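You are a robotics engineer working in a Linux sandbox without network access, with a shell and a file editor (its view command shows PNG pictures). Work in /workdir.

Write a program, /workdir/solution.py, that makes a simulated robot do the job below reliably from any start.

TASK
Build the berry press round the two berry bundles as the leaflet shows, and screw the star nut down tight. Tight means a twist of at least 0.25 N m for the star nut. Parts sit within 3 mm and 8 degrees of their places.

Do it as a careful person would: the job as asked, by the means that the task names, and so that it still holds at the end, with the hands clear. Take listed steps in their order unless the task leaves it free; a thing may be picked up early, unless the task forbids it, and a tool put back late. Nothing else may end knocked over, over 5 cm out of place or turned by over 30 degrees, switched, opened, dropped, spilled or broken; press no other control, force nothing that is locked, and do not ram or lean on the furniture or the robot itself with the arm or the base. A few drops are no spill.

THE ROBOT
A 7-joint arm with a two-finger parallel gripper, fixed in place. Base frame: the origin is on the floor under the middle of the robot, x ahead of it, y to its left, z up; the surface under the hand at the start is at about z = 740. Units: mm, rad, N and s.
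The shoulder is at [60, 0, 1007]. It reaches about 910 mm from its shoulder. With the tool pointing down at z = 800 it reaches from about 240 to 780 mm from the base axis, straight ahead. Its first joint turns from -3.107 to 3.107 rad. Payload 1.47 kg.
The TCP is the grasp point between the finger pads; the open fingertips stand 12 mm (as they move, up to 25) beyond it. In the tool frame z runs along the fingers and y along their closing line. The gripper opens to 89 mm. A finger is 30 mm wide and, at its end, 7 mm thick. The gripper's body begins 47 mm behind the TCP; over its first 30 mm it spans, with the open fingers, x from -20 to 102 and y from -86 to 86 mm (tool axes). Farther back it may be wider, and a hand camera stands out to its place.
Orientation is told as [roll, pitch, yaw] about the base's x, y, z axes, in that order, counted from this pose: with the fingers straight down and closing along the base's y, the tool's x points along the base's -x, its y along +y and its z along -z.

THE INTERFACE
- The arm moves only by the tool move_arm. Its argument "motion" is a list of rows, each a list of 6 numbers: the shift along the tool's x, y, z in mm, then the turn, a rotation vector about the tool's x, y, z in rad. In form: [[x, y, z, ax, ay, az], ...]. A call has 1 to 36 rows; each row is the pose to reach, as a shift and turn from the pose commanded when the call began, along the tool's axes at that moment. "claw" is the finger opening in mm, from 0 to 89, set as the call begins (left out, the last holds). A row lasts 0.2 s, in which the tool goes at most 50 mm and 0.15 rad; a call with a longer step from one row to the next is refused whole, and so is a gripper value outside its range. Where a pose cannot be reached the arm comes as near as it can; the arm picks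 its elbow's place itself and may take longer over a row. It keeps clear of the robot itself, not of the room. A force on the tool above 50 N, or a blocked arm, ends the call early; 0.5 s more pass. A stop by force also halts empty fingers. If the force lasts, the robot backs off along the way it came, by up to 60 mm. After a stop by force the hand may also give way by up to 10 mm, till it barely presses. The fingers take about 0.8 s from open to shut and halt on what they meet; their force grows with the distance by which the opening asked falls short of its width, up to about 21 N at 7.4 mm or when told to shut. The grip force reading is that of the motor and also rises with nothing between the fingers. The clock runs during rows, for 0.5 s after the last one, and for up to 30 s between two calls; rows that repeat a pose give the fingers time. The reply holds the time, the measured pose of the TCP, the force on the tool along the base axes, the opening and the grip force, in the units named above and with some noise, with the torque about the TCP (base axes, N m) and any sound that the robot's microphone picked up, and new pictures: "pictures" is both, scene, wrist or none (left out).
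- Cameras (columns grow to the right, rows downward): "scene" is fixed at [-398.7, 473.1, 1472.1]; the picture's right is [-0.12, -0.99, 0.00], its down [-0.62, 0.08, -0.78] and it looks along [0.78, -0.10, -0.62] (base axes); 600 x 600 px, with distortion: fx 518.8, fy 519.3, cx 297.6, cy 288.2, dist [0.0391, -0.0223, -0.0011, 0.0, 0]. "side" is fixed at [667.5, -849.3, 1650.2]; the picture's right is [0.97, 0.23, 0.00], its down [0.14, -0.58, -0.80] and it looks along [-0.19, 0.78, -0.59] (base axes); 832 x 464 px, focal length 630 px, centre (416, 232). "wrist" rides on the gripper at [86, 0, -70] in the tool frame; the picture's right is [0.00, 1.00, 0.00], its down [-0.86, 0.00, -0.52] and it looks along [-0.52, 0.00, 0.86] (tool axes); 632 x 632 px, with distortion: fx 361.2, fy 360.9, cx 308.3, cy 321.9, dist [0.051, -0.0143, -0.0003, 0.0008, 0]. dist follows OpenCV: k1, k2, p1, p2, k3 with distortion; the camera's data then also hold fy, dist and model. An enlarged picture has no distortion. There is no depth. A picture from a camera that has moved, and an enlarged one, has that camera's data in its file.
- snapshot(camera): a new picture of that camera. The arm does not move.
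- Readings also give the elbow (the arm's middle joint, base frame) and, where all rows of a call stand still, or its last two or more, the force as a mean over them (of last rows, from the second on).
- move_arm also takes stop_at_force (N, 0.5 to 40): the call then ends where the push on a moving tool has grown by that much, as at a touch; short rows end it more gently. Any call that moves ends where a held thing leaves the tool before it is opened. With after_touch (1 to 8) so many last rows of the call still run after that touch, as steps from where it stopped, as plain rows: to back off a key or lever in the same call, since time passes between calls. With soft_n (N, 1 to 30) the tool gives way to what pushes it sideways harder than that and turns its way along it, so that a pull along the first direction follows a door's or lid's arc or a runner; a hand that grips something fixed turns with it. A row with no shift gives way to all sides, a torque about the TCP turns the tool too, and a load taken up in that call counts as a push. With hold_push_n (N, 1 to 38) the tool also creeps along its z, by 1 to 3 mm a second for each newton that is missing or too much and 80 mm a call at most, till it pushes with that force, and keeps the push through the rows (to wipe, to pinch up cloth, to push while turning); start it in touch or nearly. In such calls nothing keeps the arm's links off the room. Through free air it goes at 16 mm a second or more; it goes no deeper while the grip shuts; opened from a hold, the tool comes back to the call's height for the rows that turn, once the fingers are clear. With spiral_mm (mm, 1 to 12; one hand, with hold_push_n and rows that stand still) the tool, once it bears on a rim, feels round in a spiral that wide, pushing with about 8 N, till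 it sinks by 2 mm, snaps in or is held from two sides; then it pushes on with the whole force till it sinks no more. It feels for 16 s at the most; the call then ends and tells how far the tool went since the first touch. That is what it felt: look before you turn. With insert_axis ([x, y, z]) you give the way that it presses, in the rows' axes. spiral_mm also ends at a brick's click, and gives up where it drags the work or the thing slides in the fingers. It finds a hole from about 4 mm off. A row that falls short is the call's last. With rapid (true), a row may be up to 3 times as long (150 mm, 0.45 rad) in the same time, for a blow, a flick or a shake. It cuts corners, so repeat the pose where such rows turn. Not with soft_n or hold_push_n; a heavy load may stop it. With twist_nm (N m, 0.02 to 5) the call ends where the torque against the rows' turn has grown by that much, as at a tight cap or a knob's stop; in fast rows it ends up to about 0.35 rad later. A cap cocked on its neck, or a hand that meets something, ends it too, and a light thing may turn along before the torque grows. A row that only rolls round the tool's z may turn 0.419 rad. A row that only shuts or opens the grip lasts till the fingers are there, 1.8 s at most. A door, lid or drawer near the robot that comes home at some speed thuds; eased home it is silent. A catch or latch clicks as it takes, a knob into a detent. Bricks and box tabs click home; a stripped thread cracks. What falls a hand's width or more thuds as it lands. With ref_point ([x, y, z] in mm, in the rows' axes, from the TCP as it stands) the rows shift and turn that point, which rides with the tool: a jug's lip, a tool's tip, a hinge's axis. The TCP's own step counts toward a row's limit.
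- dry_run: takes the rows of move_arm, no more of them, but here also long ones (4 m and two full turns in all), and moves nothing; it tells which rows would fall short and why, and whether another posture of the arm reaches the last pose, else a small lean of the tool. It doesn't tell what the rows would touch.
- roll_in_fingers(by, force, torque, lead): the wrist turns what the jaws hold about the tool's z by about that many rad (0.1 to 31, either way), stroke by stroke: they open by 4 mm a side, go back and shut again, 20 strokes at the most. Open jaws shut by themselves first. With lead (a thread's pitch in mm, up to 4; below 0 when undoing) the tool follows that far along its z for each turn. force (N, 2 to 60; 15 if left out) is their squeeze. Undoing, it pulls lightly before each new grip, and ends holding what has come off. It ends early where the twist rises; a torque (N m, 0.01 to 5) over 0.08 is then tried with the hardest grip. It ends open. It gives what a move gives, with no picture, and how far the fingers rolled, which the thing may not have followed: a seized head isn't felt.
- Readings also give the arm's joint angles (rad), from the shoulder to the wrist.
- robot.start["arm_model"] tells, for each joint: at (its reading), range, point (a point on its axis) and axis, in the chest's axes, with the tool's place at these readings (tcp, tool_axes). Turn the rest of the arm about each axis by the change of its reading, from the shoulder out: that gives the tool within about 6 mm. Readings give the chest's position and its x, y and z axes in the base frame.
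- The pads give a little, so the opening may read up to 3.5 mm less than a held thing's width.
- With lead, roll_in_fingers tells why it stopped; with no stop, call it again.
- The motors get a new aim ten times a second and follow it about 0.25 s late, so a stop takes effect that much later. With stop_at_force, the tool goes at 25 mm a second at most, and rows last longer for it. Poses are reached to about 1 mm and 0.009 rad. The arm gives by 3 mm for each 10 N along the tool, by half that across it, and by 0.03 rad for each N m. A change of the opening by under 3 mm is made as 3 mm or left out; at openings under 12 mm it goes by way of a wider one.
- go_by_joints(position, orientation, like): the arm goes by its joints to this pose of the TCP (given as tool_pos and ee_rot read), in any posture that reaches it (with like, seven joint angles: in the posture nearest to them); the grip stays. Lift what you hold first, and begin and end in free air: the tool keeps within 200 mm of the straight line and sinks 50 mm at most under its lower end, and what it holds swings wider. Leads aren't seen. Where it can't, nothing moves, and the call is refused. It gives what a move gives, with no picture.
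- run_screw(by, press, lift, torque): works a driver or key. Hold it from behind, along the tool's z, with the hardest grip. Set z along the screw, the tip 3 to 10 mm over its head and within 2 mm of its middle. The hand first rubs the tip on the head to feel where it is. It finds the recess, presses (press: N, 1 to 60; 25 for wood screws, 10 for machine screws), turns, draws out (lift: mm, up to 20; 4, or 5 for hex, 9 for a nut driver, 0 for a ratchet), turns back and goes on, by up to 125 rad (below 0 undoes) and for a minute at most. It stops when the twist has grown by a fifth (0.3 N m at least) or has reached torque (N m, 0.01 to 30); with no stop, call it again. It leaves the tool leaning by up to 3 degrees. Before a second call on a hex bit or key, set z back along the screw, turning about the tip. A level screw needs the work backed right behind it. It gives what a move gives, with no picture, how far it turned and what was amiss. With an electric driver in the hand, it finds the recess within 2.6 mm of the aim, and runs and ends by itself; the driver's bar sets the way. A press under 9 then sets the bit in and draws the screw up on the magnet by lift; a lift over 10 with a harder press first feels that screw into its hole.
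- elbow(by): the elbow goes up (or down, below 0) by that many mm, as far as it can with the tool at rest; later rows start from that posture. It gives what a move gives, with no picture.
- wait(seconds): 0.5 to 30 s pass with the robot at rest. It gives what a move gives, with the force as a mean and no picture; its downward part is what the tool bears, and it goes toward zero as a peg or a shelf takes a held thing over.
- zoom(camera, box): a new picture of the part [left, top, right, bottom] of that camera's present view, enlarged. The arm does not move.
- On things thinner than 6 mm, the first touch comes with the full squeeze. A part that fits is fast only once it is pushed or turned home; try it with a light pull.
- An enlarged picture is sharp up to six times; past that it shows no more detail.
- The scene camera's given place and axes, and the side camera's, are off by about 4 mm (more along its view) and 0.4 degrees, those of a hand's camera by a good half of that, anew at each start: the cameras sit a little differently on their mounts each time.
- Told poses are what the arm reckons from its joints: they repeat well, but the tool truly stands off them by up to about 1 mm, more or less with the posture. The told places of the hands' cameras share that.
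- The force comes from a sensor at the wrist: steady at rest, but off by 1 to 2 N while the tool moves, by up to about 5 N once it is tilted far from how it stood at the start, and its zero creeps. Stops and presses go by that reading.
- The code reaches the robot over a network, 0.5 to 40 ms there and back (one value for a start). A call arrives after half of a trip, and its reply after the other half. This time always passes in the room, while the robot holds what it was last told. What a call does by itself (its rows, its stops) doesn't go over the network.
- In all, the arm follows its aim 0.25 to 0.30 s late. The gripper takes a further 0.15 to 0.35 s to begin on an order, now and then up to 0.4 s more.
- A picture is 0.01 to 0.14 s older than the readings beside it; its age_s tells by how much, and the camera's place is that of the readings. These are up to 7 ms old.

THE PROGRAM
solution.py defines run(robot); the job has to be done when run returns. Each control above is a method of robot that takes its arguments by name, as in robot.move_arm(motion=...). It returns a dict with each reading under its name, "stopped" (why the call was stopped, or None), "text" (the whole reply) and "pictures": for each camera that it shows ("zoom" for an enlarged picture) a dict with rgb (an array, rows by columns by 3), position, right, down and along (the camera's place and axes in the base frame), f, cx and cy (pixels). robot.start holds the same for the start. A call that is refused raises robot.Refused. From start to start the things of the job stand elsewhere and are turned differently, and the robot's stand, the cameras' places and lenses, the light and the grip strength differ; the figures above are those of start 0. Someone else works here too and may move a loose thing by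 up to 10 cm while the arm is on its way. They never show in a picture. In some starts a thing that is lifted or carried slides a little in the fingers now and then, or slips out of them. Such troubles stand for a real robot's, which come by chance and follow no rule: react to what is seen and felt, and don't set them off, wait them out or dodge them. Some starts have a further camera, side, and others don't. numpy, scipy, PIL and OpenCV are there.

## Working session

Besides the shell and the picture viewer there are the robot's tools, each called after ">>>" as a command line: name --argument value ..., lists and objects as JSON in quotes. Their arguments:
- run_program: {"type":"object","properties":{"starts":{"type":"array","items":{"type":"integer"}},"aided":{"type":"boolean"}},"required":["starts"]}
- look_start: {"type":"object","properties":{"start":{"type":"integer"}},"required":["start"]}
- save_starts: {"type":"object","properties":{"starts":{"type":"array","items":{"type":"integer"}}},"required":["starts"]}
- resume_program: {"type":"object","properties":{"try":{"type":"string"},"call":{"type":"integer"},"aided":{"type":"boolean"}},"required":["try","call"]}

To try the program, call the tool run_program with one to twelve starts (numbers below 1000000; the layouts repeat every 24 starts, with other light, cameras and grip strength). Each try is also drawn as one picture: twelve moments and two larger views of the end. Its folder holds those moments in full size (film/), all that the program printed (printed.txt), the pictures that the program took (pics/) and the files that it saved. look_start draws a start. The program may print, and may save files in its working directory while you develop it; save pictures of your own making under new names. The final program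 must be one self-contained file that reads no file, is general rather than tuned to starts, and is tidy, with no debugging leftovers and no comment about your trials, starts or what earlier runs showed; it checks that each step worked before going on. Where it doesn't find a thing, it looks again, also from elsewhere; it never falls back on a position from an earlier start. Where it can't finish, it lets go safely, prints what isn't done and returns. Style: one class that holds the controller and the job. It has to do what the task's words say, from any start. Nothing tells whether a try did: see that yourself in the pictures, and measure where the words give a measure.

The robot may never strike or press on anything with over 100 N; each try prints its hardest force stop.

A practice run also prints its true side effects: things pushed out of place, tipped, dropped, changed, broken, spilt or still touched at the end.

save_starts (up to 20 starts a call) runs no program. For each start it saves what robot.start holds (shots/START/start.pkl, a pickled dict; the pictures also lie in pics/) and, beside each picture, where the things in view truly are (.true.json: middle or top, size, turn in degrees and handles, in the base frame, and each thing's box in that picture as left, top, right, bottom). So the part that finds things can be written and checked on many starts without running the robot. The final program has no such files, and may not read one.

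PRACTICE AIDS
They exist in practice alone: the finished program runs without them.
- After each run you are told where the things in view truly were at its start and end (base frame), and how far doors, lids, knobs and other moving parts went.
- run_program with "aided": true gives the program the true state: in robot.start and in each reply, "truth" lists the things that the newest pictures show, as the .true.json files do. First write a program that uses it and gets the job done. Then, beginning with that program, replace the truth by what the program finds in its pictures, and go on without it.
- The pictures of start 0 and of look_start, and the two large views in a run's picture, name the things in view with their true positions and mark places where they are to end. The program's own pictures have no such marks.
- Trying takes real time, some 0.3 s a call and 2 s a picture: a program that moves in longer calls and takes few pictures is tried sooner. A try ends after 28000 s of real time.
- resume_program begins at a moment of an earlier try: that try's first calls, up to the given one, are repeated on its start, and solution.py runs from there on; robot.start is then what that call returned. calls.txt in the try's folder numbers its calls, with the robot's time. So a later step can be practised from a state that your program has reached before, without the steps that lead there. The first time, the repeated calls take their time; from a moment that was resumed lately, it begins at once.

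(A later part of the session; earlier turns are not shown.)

```bash
cd /workdir && cmp solution.py dev/final_045.py && echo same && wc -l solution.py src/*.py && ls /tmp/v1 /tmp/v2 /tmp/v3 /tmp/cases.pkl /tmp/refs.pkl; cat dev/mkv.py; cat dev/k64.py
```

```text
same
  1750 solution.py
   208 src/a_geo.py
   222 src/b_vis.py
  1340 src/c_job.py
  3520 total
/tmp/cases.pkl
/tmp/refs.pkl

/tmp/v1:
a_geo.py
b_vis.py
c_job.py

/tmp/v2:
a_geo.py
b_vis.py
c_job.py

/tmp/v3:
a_geo.py
b_vis.py
c_job.py
import sys,shutil,os
exec(open('/workdir/dev/p1.py').read())
def variant(name, body, fore=True):
    d=f'/tmp/{name}'; shutil.rmtree(d,ignore_errors=True); shutil.copytree('/tmp/v1',d)
    s=open(d+'/c_job.py').read(); a=s.index("        match = fit([view], mesh, pose, spread, blockers, pads)\n"); z=s.index("        self.trace('held'")
    open(d+'/c_job.py','w').write(s[:a]+body+s[z:])
    if not fore: sub(d+'/b_vis.py',("norm(np.cross(b - a, unit(a - eye)), axis=1)[shown]","norm(b - a, axis=1)[shown]"))
BODY='''        match = fit([view], mesh, pose, spread, blockers, pads)
        if match.KEY < GOOD:
            sunk = [fit([view], mesh, shifted(pose, -depth * UP), spread, blockers, pads) for depth in range(3, 31, 3)]
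            match = max([match] + sunk, key=lambda other: other.KEY + MARGIN * (other is match))
        for angle in (0, -0.15, 0.15, -0.35, 0.35, -0.7, 0.7, -1.1, 1.1):
            if match.KEY > (0.9 if abs(angle) < 0.2 else 0.7):
                break
            swung = [pads @ pitched(angle + more) @ inv(pads) @ pose for more in np.r_[0, np.linspace(-0.2, 0.2, 16)]]
            guess = align(view, mesh, swung, blockers, lattice(pads[:3, :3], 9, 0, 12, step=1.5))
            slid = fit([view], mesh, guess, spread, blockers, pads)
            match = slid if slid.KEY > match.KEY + 0.07 else match
'''
if __name__=='__main__':
    variant('v2',BODY.replace('KEY','firmness').replace('GOOD','0.93').replace('MARGIN','0.05'))
    variant('v3',BODY.replace('KEY','quality').replace('GOOD','0.92').replace('MARGIN','0.03'))
"""k64.py SRC_DIR HALF: errors of measure_held after disturbances."""
import sys
text=open('/workdir/dev/lib.py').read().replace('/workdir/src/',sys.argv[1]+'/'); exec(text)
import os,collections
os.chdir('/tmp'); cv2.setNumThreads(1)
cases,axial=pickle.load(open('/tmp/cases.pkl','rb'))
rng=np.random.default_rng(0)
def some(items,n): return [items[k] for k in rng.permutation(len(items))[:n]]
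groups={'stave end-on':some([a[1:] for a in axial if a[0]<13],36),'stave':some([a[1:] for a in axial if a[0]>=13],24),'bundle':some(cases['bundle'],20)}
groups|={k:some(cases[k],8) for k in ('black hoop','top hoop','plate','block','nut')}
refs=pickle.load(open('/tmp/refs.pkl','rb')) if os.path.exists('/tmp/refs.pkl') else {}
res=[]; t0=time.process_time()
groups={k:v for k,v in groups.items() if len(sys.argv)<4 or k.split()[0] in sys.argv[3]}
for name,items in groups.items():
    for run,n in items:
        b,v=load(run,n); got={}
        b.trace=lambda *a,**k:got.update(k)
        if (run,n) not in refs: b.measure_held(); refs[run,n]=b.in_hand
        ref=refs[run,n]; kind=b.held.kind; r=np.random.default_rng(n)
        pads=at(z=finger_tip(b.opening)-10); up=b.tool[2,:3]*[1,0,1]
        for mode in ('none','small','small','slide','far','swing'):
            e=np.zeros(6) if mode=='none' else r.normal(0,[.7,.4,.7,.004,.012,.004])
            if mode in ('slide','far'): e[4]+=r.normal(0,.05)
            if mode=='slide': e[:3]+=unit(up)*r.uniform(3,13)
            if mode=='far':
                if kind not in ('bundle','stave','plate'): continue
                e[:3]+=unit(up)*r.uniform(13,30 if name=='bundle' else 20)
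            if mode=='swing': e[4]+=r.choice([-1,1])*r.uniform(.06,.3 if kind=='stave' else .5)
            b.in_hand=pads@twist(e)@inv(pads)@ref; t=time.process_time(); b.measure_held()
            P=POINTS[kind][::5]; err=cKDTree(apply(ref,POINTS[kind])).query(apply(b.in_hand,P))[0].max() if kind=='plate' else norm(apply(b.in_hand,P)-apply(ref,P),axis=1).max()
            res.append((name,mode,run,n,err,got['quality'],time.process_time()-t))
pickle.dump(refs,open('/tmp/refs.pkl','wb')); pickle.dump(res,open(f'/tmp/res_{sys.argv[2]}.pkl','wb'))
for name in groups:
    line=f'{name:13}'
    for mode in ('none','small','slide','far','swing'):
        r=[x for x in res if x[:2]==(name,mode)]
        if r: line+=f' | {mode} {sum(x[4]>4 for x in r)}({sum(x[4]>12 for x in r)})/{len(r)} m{np.median([x[4] for x in r]):.1f} q{min(x[5] for x in r):.2f} {np.mean([x[6] for x in r]):.1f}s'
    print(line)
```

```bash
cd /workdir && diff -r src /tmp/v1 -x __pycache__; echo ------; diff -r /tmp/v1 /tmp/v3 -x __pycache__
```

```text
diff -r -x __pycache__ src/b_vis.py /tmp/v1/b_vis.py
57c57
<     counts = np.maximum(1, np.round(norm(b - a, axis=1)[shown] / gap)).astype(int)
---
>     counts = np.maximum(1, np.round(norm(np.cross(b - a, unit(a - eye)), axis=1)[shown] / gap)).astype(int)
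110,112c110,114
<     hits = np.split(weights * (np.abs(rows @ change - gaps) < limits), np.cumsum([len(item[0]) for item in found])[:-1])
<     shares = [share.sum() / (len(share) + 5) for share in hits]
<     return Record(pose=frame @ twist(state * spread) @ inv(frame) @ pose, quality=np.mean(shares), latest=shares[-1])
---
>     hits = weights * (np.abs(rows @ change - gaps) < limits)
>     shares = [own.sum() / (len(own) + 5) for own in np.split(hits, np.cumsum([len(item[0]) for item in found])[:-1])]
>     leverage = (rows @ inv(rows.T @ rows + np.eye(6)) * rows).sum(1)
>     return Record(pose=frame @ twist(state * spread) @ inv(frame) @ pose, quality=np.mean(shares), latest=shares[-1],
>                   firmness=hits @ leverage / (leverage.sum() + 0.1))
------
diff -r -x __pycache__ /tmp/v1/c_job.py /tmp/v3/c_job.py
778a779,781
>         if match.quality < 0.92:
>             sunk = [fit([view], mesh, shifted(pose, -depth * UP), spread, blockers, pads) for depth in range(3, 31, 3)]
>             match = max([match] + sunk, key=lambda other: other.quality + 0.03 * (other is match))
```

```bash
cd /workdir && sed -n 1,420p src/c_job.py
```

```text
# ---------------------------------------------------------------- the parts and their places

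TABLE_Z = 740.0
REACH = 910.0
FLOOR = 22.0
SPINDLE_TOP = 168.0
BLOCK_TOP = 156.0
THREAD_PITCH = 2.0
TIGHT = 0.25
LEEWAY = 2.5
PLAY = 10.0
LEVERS = np.array([700, 700, 500, 600, 300, 300, 300])
LEANS = [0, 10, -10, 16, -16, 22, -22, 30, -30, 38, -38, 46, -46, 55, -55]
CALIBRATION_VIEWS = [(np.pi, 20, 320, 0.45), (-1.6, 150, 290, 0), (-0.3, 120, 310, 0), (1.4, 150, 290, 0)]
POINTS = {kind: surface_points(mesh, 12 if kind == 'leaflet' else 3) for kind, mesh in MESHES.items()}
RACK_SLOTS = [at(44 * k, 0, 8) for k in range(-2, 3)]
NO_FACES = np.zeros((0, 4, 3))
QUARTER = np.pi / 2
UPRIGHT, OVERTURNED = at(), rolled(np.pi)
TOPPLING, ON_SIDE = [rolled(0.6), rolled(0.85), rolled(1.1)], rolled(0.75 * np.pi)
ON_SPINDLE = ('black hoop', 'top hoop', 'plate', 'block', 'nut')


def evenly(count):
    return [at(yaw=k * 2 * np.pi / count) for k in range(count)]


def grips(anchors, width, depths, leans=LEANS, offsets=(0,), cost=0.0):
    """Tool poses in a part's frame: closing along an anchor's y, the finger tips a depth beyond it."""
    return [Record(tool=anchor @ FINGERS_DOWN @ pitched(np.radians(lean)) @ at(offset, 0, depth - finger_tip(width)),
                   width=width, cost=cost + abs(lean) / 20 + (max(depths) - depth) / 6 + abs(offset) / 8)
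            for anchor, depth, lean, offset in product(anchors, depths, leans, offsets)]


def side_grips(anchors, width, side):
    """Slanting grips that stop short of a side, so that a part lying on that side can be stood up."""
    return [Record(tool=anchor @ at(sign * (side - 2.5)) @ FINGERS_DOWN @ pitched(-sign * np.radians(lean))
                   @ at(sign * 16, 0, -finger_tip(width)), width=width, cost=3 + abs(lean - 45) / 20)
            for anchor, sign, lean in product(anchors, (1, -1), (35, 45, 55, 65))]


def bar_grips(anchors, width, thickness, depths, offsets=(0,)):
    """Grips on a bar's top end, across its width (along y) and across its thickness (along x)."""
    result = []
    for yaw, across, other in ((0, width, thickness), (np.pi / 2, thickness, width)):
        tops = [anchor @ at(yaw=yaw) for anchor in anchors]
        result += grips(tops, across, depths, offsets=offsets)
        result += side_grips([top @ at(z=-depth) for top in tops for depth in depths[::2]], across, other / 2)
    return result


def waist_grips(waist, width, thickness, cost=5):
    """Grips across a bar that lies on one of its long sides, at a point on its axis."""
    result = []
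    for turn, height, across in zip(evenly(4), (thickness, width) * 2, (width, thickness) * 2):
        anchor = waist @ turn @ pitched(QUARTER) @ at(z=height / 2)
        for lean in (0, 16, 30):
            depth = min(height - 2.5 - 16 * np.sin(np.radians(lean)), 0.5 * height + 6)
            depths = [depth, 8] if depth > 12 and height < 25 else [depth]
            result += grips([anchor @ half for half in evenly(2)], across, depths, {lean, -lean}, cost=cost)
    return result


def level_grips(bundle_pose):
    """Grips, level with the table, on a bundle that lies on its side, however it has rolled."""
    yaw = np.arctan2(bundle_pose[2, 1], bundle_pose[2, 0])
    if abs(bundle_pose[2, 2]) > 0.5 or abs(np.sin(yaw)) > 0.6:
        return []
    outline = apply(at(yaw=-yaw), POINTS['bundle'])[:, :2]
    waist, (thickness, width) = at(0, 0, 36, yaw) @ at(*(outline.min(0) + outline.max(0)) / 2), np.ptp(outline, axis=0)
    ends = [waist @ flip @ at(z=10) @ half for flip in (UPRIGHT, OVERTURNED) for half in evenly(2)]
    sides = [waist @ pitched(QUARTER) @ at(0, 0, thickness / 2, QUARTER) @ half for half in evenly(2)]
    return (side_grips(ends, width, thickness / 2) + waist_grips(waist, width, thickness)
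            + grips(sides, 72, (20, 14, 8), cost=6))


def tumbled_nut_grips():
    """Grips on a nut that stands on two lobes, and slanting ones that stand it so or lay it flat."""
    rim = at(z=9) @ rolled(-QUARTER) @ at(yaw=QUARTER)
    return (side_grips([rim @ at(z=4.5) @ half for half in evenly(2)], 47.8, 9)
            + grips([rim @ at(z=21.5) @ half for half in evenly(2)], 47.8, [27], LEANS[:7], (0, 7, -7), cost=3)
            + grips([rim @ at(0, 0, 21.5, QUARTER) @ half for half in evenly(2)], 18, (18, 12), cost=3)
            + grips([OVERTURNED], 43, (14, 11), LEANS[:9], cost=3))


def tumbled_plate_grips():
    """Grips that pinch the plate's rim at +y, and grips from all round its x that span its whole disc."""
    rims = [at(0, 43.5, 7) @ rolled(-QUARTER) @ half for half in evenly(2)]
    discs = [at(0, 0, 7, QUARTER) @ pitched(k * np.pi / 12) @ half for k in range(24) for half in evenly(2)]
    return grips(rims, 14, (20, 13), [0], cost=2) + grips(discs, 87, [8], [0], cost=6)


def lug_grips():
    """Grips on a hoop's lugs; the more of the lug they cover, the less the hoop droops."""
    lugs = [at(80, 0, 14) @ turn for turn in evenly(2)]
    return (grips(lugs, 16, [12.3], [0]) + grips(lugs, 16, [11.3], [4, -4], cost=1.5)
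            + grips(lugs, 16, [10], [8, -8], cost=3))


def wall_grips(edge, inner, depths):
    """Grips across a hoop's wall, where the inner pad bears with its two edges; each lean has its depth."""
    inner = np.sqrt(inner ** 2 - 15 ** 2)
    walls = [edge @ at(yaw=np.radians(angle)) @ at(0, (63.5 + inner) / 2) @ turn
             for angle in range(-48, 49, 16) for turn in evenly(2)]
    result = []
    for lean in {*depths, *(-lean for lean in depths)}:
        # A leaning pad meets the wall with its lower corner, which lies behind its tip.
        behind = 13 * np.sin(np.radians(lean)) * np.tan(np.radians(abs(lean)))
        result += grips([wall @ at(-behind) for wall in walls], 63.5 - inner, [depths[abs(lean)]], [lean])
    return result


def block_grips():
    """Grips on the block from above, and slanting ones from end to end that turn it off its side."""
    slanting = [grip for side in (1, -1)
                for grip in grips([at(0, 14 * side, 22, QUARTER)], 70, [11], [45 * side], cost=2)]
    return bar_grips([at(z=22)], 28, 70, (17, 13, 9)) + slanting


# For each kind, in the leaflet's order:
#   colours  what it is found by
#   turns    the turns about its axis that leave it the same; flips: whether it is the same upside down
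#   places   where it belongs, in the base's frame
#   looks    the heights above its place at which it is measured and lined up
#   drops    how far it may be left to sink by itself
#   grips    the grips that put it in; spare: those that serve only to take it to a freer spot
#   lies     the ways in which it can be put on the table
KINDS = {
    'bundle': Record(
        colours=['purple'], turns=evenly(1), flips=True,
        places=[at(yaw=side * QUARTER) @ at(23.5, 0, FLOOR) for side in (1, -1)], looks=(155, 30), drops=(0.5,),
        grips=bar_grips([at(z=72) @ turn for turn in evenly(2)], 56, 28.6, (26, 20)) + waist_grips(at(z=36), 56, 28.6),
        spare=[], lies=[UPRIGHT, pitched(QUARTER), pitched(-QUARTER)]),
    'stave': Record(
        colours=['brown'], turns=evenly(2), flips=True,
        places=[turn @ at(yaw=np.pi / 10) @ at(52, 0, FLOOR) for turn in evenly(10)],
        looks=(110, 26), drops=(0.5, 4, 7),
        grips=bar_grips([at(z=100)], 24, 12, (22, 18, 14), (0, 3, -3)) + waist_grips(at(z=50), 24, 12),
        spare=waist_grips(at(z=75), 24, 12, 6) + waist_grips(at(z=100), 24, 12, 7),
        lies=[UPRIGHT, pitched(QUARTER), rolled(QUARTER)]),
    'black hoop': Record(
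        colours=['black'], turns=evenly(2), flips=True,
        places=[at(0, 0, 40, QUARTER)], looks=(145, 90), drops=(0.5,),
        grips=lug_grips(), spare=wall_grips(at(z=14), 60.5, {0: 11, 16: 7, 30: 3.5, 42: 1}), lies=[UPRIGHT]),
    'top hoop': Record(
        colours=['grey'], turns=evenly(2), flips=False,
        places=[at(0, 0, FLOOR + 86, QUARTER)], looks=(77, 22), drops=(8.1,),
        grips=wall_grips(at(z=17), 50, {0: 10}),
        spare=(wall_grips(at(z=17), 50, {16: 10.5, 30: 7, 42: 4.5})
               + wall_grips(OVERTURNED, 60.5, {36: 2.2})),
        lies=[UPRIGHT, OVERTURNED, rolled(QUARTER) @ at(yaw=0.6), rolled(QUARTER) @ at(yaw=-0.6)]),
    'plate': Record(
        colours=['tan'], turns=evenly(12), flips=False,
        places=[at(z=FLOOR + 72)], looks=(84,), drops=(0.5,),
        grips=grips([at(z=40)], 34, (20, 15)), spare=tumbled_plate_grips(), lies=[UPRIGHT, OVERTURNED, ON_SIDE]),
    'block': Record(
        colours=['brown'], turns=evenly(2), flips=True,
        places=[at(0, 0, FLOOR + 112, QUARTER)], looks=(44,), drops=(0.5,),
        grips=block_grips(),
        spare=(waist_grips(at(z=11) @ pitched(QUARTER), 28, 22)
               + grips([at(35, 0, 11) @ pitched(QUARTER)], 28, [18], cost=4)),
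        lies=[UPRIGHT, rolled(QUARTER), pitched(-QUARTER)]),
    'nut': Record(
        colours=['red'], turns=evenly(6), flips=False,
        places=[at(z=SPINDLE_TOP)], looks=(10,), drops=(0.0,),
        grips=grips([at(z=18)], 43, (14, 11, 7), [0]),
        spare=(grips([at(z=18)], 43, (14, 11, 7), LEANS[1:])
               + grips([at(0, 0, 18, np.pi / 6)], 47.8, (14, 11, 7), cost=1.5) + tumbled_nut_grips()),
        lies=[UPRIGHT, OVERTURNED, rolled(QUARTER)]),
}

# Where a part that hangs or leans somewhere can be pinched from any side: (width, anchors that close along their y).
PINCHES = {
    'bundle': [(56, [at(z=36), at(z=60)]), (28.6, [at(0, 0, 60, QUARTER)])],
    'stave': [(24, [at(z=50), at(z=88)]), (12, [at(0, 0, 50, QUARTER), at(0, 0, 88, QUARTER)])],
    'black hoop': [(4.9, [at(yaw=0.4 * k) @ at(0, 61, 7) for k in range(-2, 3)]), (16, [at(76, 0, 7)])],
    'top hoop': [(15.8, [at(yaw=0.4 * k) @ at(0, 55.6, 15) for k in range(-2, 3)]), (16, [at(76, 0, 7)])],
    'plate': [(34, [at(z=30)]), (14, [at(32, 0, 7) @ rolled(QUARTER)])],
    'block': [(70, [at(0, 0, 11, QUARTER)]), (28, [at(z=11), at(26, 0, 11)]), (22, [at(26, 0, 11) @ rolled(QUARTER)])],
    'nut': [(43, [at(z=9)]), (47.8, [at(0, 0, 9, np.pi / 6)]), (18, [at(12, 0, 9) @ rolled(QUARTER)])],
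}


def pinch_grips(kind):
    sides = [pitched(k * np.pi / 12) @ half for k in range(24) for half in evenly(2)]
    return [grip for width, anchors in PINCHES[kind]
            for grip in grips([anchor @ side for anchor in anchors for side in sides], width, (8, 2), [0], cost=8)]


def alike(kind):
    """The motions that leave a part of this kind looking the same."""
    flip = at(z=POINTS[kind][:, 2].max()) @ OVERTURNED
    return KINDS[kind].turns + [flip @ turn for turn in KINDS[kind].turns if KINDS[kind].flips]


def middle(kind, pose):
    return apply(pose, UP * POINTS[kind][:, 2].max() / 2)


def grounded(kind, pose):
    """The pose, raised as far as the part would reach into the table."""
    return shifted(pose, UP * max(0, TABLE_Z - apply(pose, POINTS[kind])[:, 2].min()))


def spun(mesh, pose, yaw):
    """A pose turned about the upright through the mesh's middle."""
    pivot = at(*apply(pose, UP * mesh.faces[:, :3, 2].max() / 2))
    return pivot @ at(yaw=yaw) @ inv(pivot) @ pose


def nearest_lies(kind, pose):
    """The ways to put a part on the table, the nearest to this pose first; its present way, if askew, last."""
    def nearness(lie):
        return max(lie[2, :3] @ (pose @ turn)[2, :3] for turn in alike(kind))

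    lies = sorted(KINDS[kind].lies, key=nearness, reverse=True)
    return lies + ([pose] if 0.9 < nearness(lies[0]) < 0.999 else [])


def resting(kind, lie, spot):
    """The pose of a part that lies in this way on the table, its middle over a spot."""
    points = apply(lie, POINTS[kind])
    return shifted(lie, np.r_[spot[:2] - (points.min(0) + points.max(0))[:2] / 2, TABLE_Z - points[:, 2].min()])


def pose_of(way):
    """Where a way or a stop leaves its part."""
    return way.support.pose @ way.place if way.support else way.place


def points_of(thing):
    return apply(thing.pose, POINTS[thing.kind])


def faces_of(things):
    return np.concatenate([NO_FACES] + [moved(MESHES[thing.kind], thing.pose).faces for thing in things])


def box_gap(boxes, points):
    """The least distance between points and boxes, up to 20 mm."""
    low, high = boxes[:, 0::2], boxes[:, 1::2]
    points = points[((points > low.min(0) - 20) & (points < high.max(0) + 20)).all(1)][:, None]
    return np.sqrt((np.maximum(0, np.maximum(low - points, points - high)) ** 2).sum(2).min(initial=400))


def box_corners(boxes):
    return np.concatenate([boxes[:, list(picks)] for picks in product((0, 1), (2, 3), (4, 5))])


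class PressBuilder:
    """The controller of arm, hand and camera, and the job."""

    def __init__(self, robot):
        self.robot = robot
        self.note(robot.start)
        model = robot.start['arm_model']
        chest = np.array(robot.start['chest position'], float)
        self.joint_zero, self.joint_range = np.array(model['at']), np.array(model['range'])
        self.joint_points, self.joint_axes = model['point'] + chest, unit(np.array(model['axis'], float))
        self.model_tool = at(*(model['tcp'] + chest))
        self.model_tool[:3, :3] = Rotation.from_matrix(np.array(model['tool_axes']).T).as_matrix()
        self.shoulder = self.joint_points[0]
        self.mount = np.eye(4)
        self.table_tint = np.zeros(3, np.float32)
        self.table_outline = None
        self.lens = self.view_of(robot.start['pictures']['wrist'])
        self.camera_in_tool = inv(self.tool) @ self.lens.camera
        self.things = []
        self.base = None
        self.held = None
        self.in_hand = np.eye(4)
        self.grip_width = 0.0

    # ------------------------------------------------------------ arm

    def note(self, reply):
        self.reading = reply
        self.opening = float(reply['opening'])
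        self.tool = at(*reply['tool_pos'])
        self.tool[:3, :3] = Rotation.from_euler('xyz', reply['ee_rot']).as_matrix() @ FINGERS_DOWN[:3, :3]
        return not reply['stopped']

    def forward(self, joints):
        """The tool's pose at these joint angles, with the joints' axes and points."""
        pose, axes, points = np.eye(4), [], []
        turns = Rotation.from_rotvec(self.joint_axes * (joints - self.joint_zero)[:, None]).as_matrix()
        for turn, axis, point in zip(turns, self.joint_axes, self.joint_points):
            axes.append(pose[:3, :3] @ axis)
            points.append(pose[:3, :3] @ point + pose[:3, 3])
            pose[:3, 3] += pose[:3, :3] @ (point - turn @ point)
            pose[:3, :3] = pose[:3, :3] @ turn
        return pose @ self.model_tool, np.array(axes), np.array(points)

    def posture(self, tool):
        """Joint angles for a tool pose with the elbow up and every joint short of its stops, or None."""
        wrist = apply(tool, [0, 0, -247]) - self.shoulder
        if norm(wrist) > 725:
            return None
        bearing, yaw = np.arctan2(wrist[1], wrist[0]), np.arctan2(-tool[0, 1], tool[1, 1])
        joints = np.array([bearing, 0.3, 0, 1.6, 0, 1.3, wrapped(bearing - yaw + np.pi)])
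        free = [0, 1, 3, 4, 5, 6]
        for _ in range(30):
            pose, axes, points = self.forward(joints)
            error = np.r_[(tool - pose)[:3, 3], 300 * Rotation.from_matrix(tool[:3, :3] @ pose[:3, :3].T).as_rotvec()]
            if np.abs(error).max() < 0.3:
                joints[6] = wrapped(joints[6])
                inside = (joints > self.joint_range[:, 0] + 0.12) & (joints < self.joint_range[:, 1] - 0.12)
                return joints if inside.all() and joints[3] < 2.72 and abs(joints[4]) < 1.9 else None
            jacobian = np.vstack([np.cross(axes, pose[:3, 3] - points).T, 300 * axes.T])[:, free]
            change = np.linalg.solve(jacobian.T @ jacobian + 100 * np.eye(6), jacobian.T @ error)
            joints[free] += change * min(1, 0.4 / np.abs(change).max())
        return None

    def reach(self, *tools):
        """The joint angles at the first of these poses, if the arm can go through them all in one posture."""
        postures = []
        for tool in tools:
            postures.append(self.posture(tool))
            if postures[-1] is None or np.abs(postures[-1] - postures[0]).max() > 1.2:
                return None
        return postures[0]

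    def move(self, goal, step=20.0, rest=0, **options):
        """Moves the tool straight to a pose, by a step a row; False if something stopped it."""
        while True:
            way = untwist(inv(self.tool) @ goal)
            count = int(max(norm(way[:3]) / step, norm(way[3:]) / 0.1)) + 1
            rows = [(way * k / count).tolist() for k in range(1, min(count, 36 - rest) + 1)]
            free = self.note(self.robot.move_arm(motion=rows + rows[-1:] * rest, **options))
            left = norm((goal - self.tool)[:3, 3])
            if not free or len(rows) == count or left > norm(way[:3]) - step:
                return free

    def set_fingers(self, opening):
        for _ in range(2):
            if abs(opening - self.opening) < 2.5:
                return
            self.note(self.robot.move_arm(motion=[[0.0] * 6], claw=float(min(opening, 89))))
            if opening == 0:
                return

    def glide(self, joints):
        """Leads the tool, row by row, along the way that it takes when the joints turn evenly to these angles."""
        start = np.array(self.reading['joint angles'])
        count = int(np.abs(joints - start) @ LEVERS / 30) + 1
        shares = (1 - np.cos(np.linspace(0, np.pi, int(1.6 * count) + 3)[1:])) / 2
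        poses = [self.forward(start + (joints - start) * share)[0] for share in shares]
        for first in range(0, len(poses), 24):
            leg = poses[first:first + 24]
            rows = [untwist(inv(self.tool) @ pose).tolist() for pose in leg]
            if not self.note(self.robot.move_arm(motion=rows)) or norm((leg[-1] - self.tool)[:3, 3]) > 12:
                return False
        return True

    def swing(self, joints):
        """Turns the joints evenly to these angles; a hoop, which is held far from its middle, is carried gently."""
        start = np.array(self.reading['joint angles'])
        path = np.array([self.forward(start + (joints - start) * share)[0][:3, 3] for share in np.linspace(0, 1, 9)])
        line = np.linspace(path[0], path[-1], 9)
        gently = self.held and 'hoop' in self.held.kind
        if gently or norm(path - line, axis=1).max() > 170 or path[:, 2].min() < line[:, 2].min() - 35:
            return self.glide(joints)
        goal = self.forward(joints)[0]
        angles = Rotation.from_matrix((goal @ FINGERS_DOWN)[:3, :3]).as_euler('xyz')
        try:
            return self.note(self.robot.go_by_joints(position=goal[:3, 3].tolist(), orientation=angles.tolist(),
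                                                     like=joints.tolist()))
        except self.robot.Refused:
            return self.glide(joints)

    def obstacles(self, without=None):
        return np.concatenate([np.zeros((0, 3))] + [points_of(thing) for thing in self.others(without)])

    def clearance(self, tool, boxes, points):
        return min(box_gap(boxes, apply(inv(tool), points)), apply(tool, box_corners(boxes))[:, 2].min() - TABLE_Z)

    def route(self, goal):
        """Poses by which the arm, turning its joints evenly, gets to the goal without touching anything."""
        points = self.obstacles(self.held)
        boxes, tree = hand_boxes(self.opening), cKDTree(points)

        def room(joints):
            tool, _, arm = self.forward(joints)
            gaps = [self.clearance(tool, boxes, points), norm(points[::8] - arm[5], axis=1).min(initial=999) - 65]
            if self.held:
                load = apply(tool @ self.in_hand, POINTS[self.held.kind])
                gaps += [tree.query(load, distance_upper_bound=20)[0].min(), load[:, 2].min() - TABLE_Z]
            return min(gaps)

        def raised(tool, z):
            inward = unit((self.shoulder - tool[:3, 3]) * [1, 1, 0])
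            for pull in (0, 25, 60, 110):
                pose = shifted(tool, UP * (z - tool[2, 3]) + pull * inward)
                if self.posture(pose) is not None:
                    return [pose]
            return []

        def clear(first, last):
            count = int(np.abs(last - first) @ LEVERS / 25) + 2
            ends = [(0.7 * room(end), self.forward(end)[0][:3, 3]) for end in (first, last)]
            for joints in np.linspace(first, last, count + 1)[1:-1]:
                spot = self.forward(joints)[0][:3, 3]
                if room(joints) < min(15, *(gap + 0.06 * norm(spot - end) for gap, end in ends)):
                    return False
            return True

        if self.posture(goal) is None:
            return None
        for z in (0, 900, 950, 1000, 1050, 1100, 1160):
            poses = [pose for end in (self.tool, goal) if z > end[2, 3] + 15 for pose in raised(end, z)] + [goal]
            joints = [np.array(self.reading['joint angles'])] + [self.posture(pose) for pose in poses]
            if all(room(via) >= 15 for via in joints[1:-1]) and all(clear(*leg) for leg in zip(joints, joints[1:])):
                return poses
        return None

    def travel(self, goal):
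        poses = self.route(goal)
        return poses is not None and all(self.swing(self.posture(pose)) for pose in poses)
```

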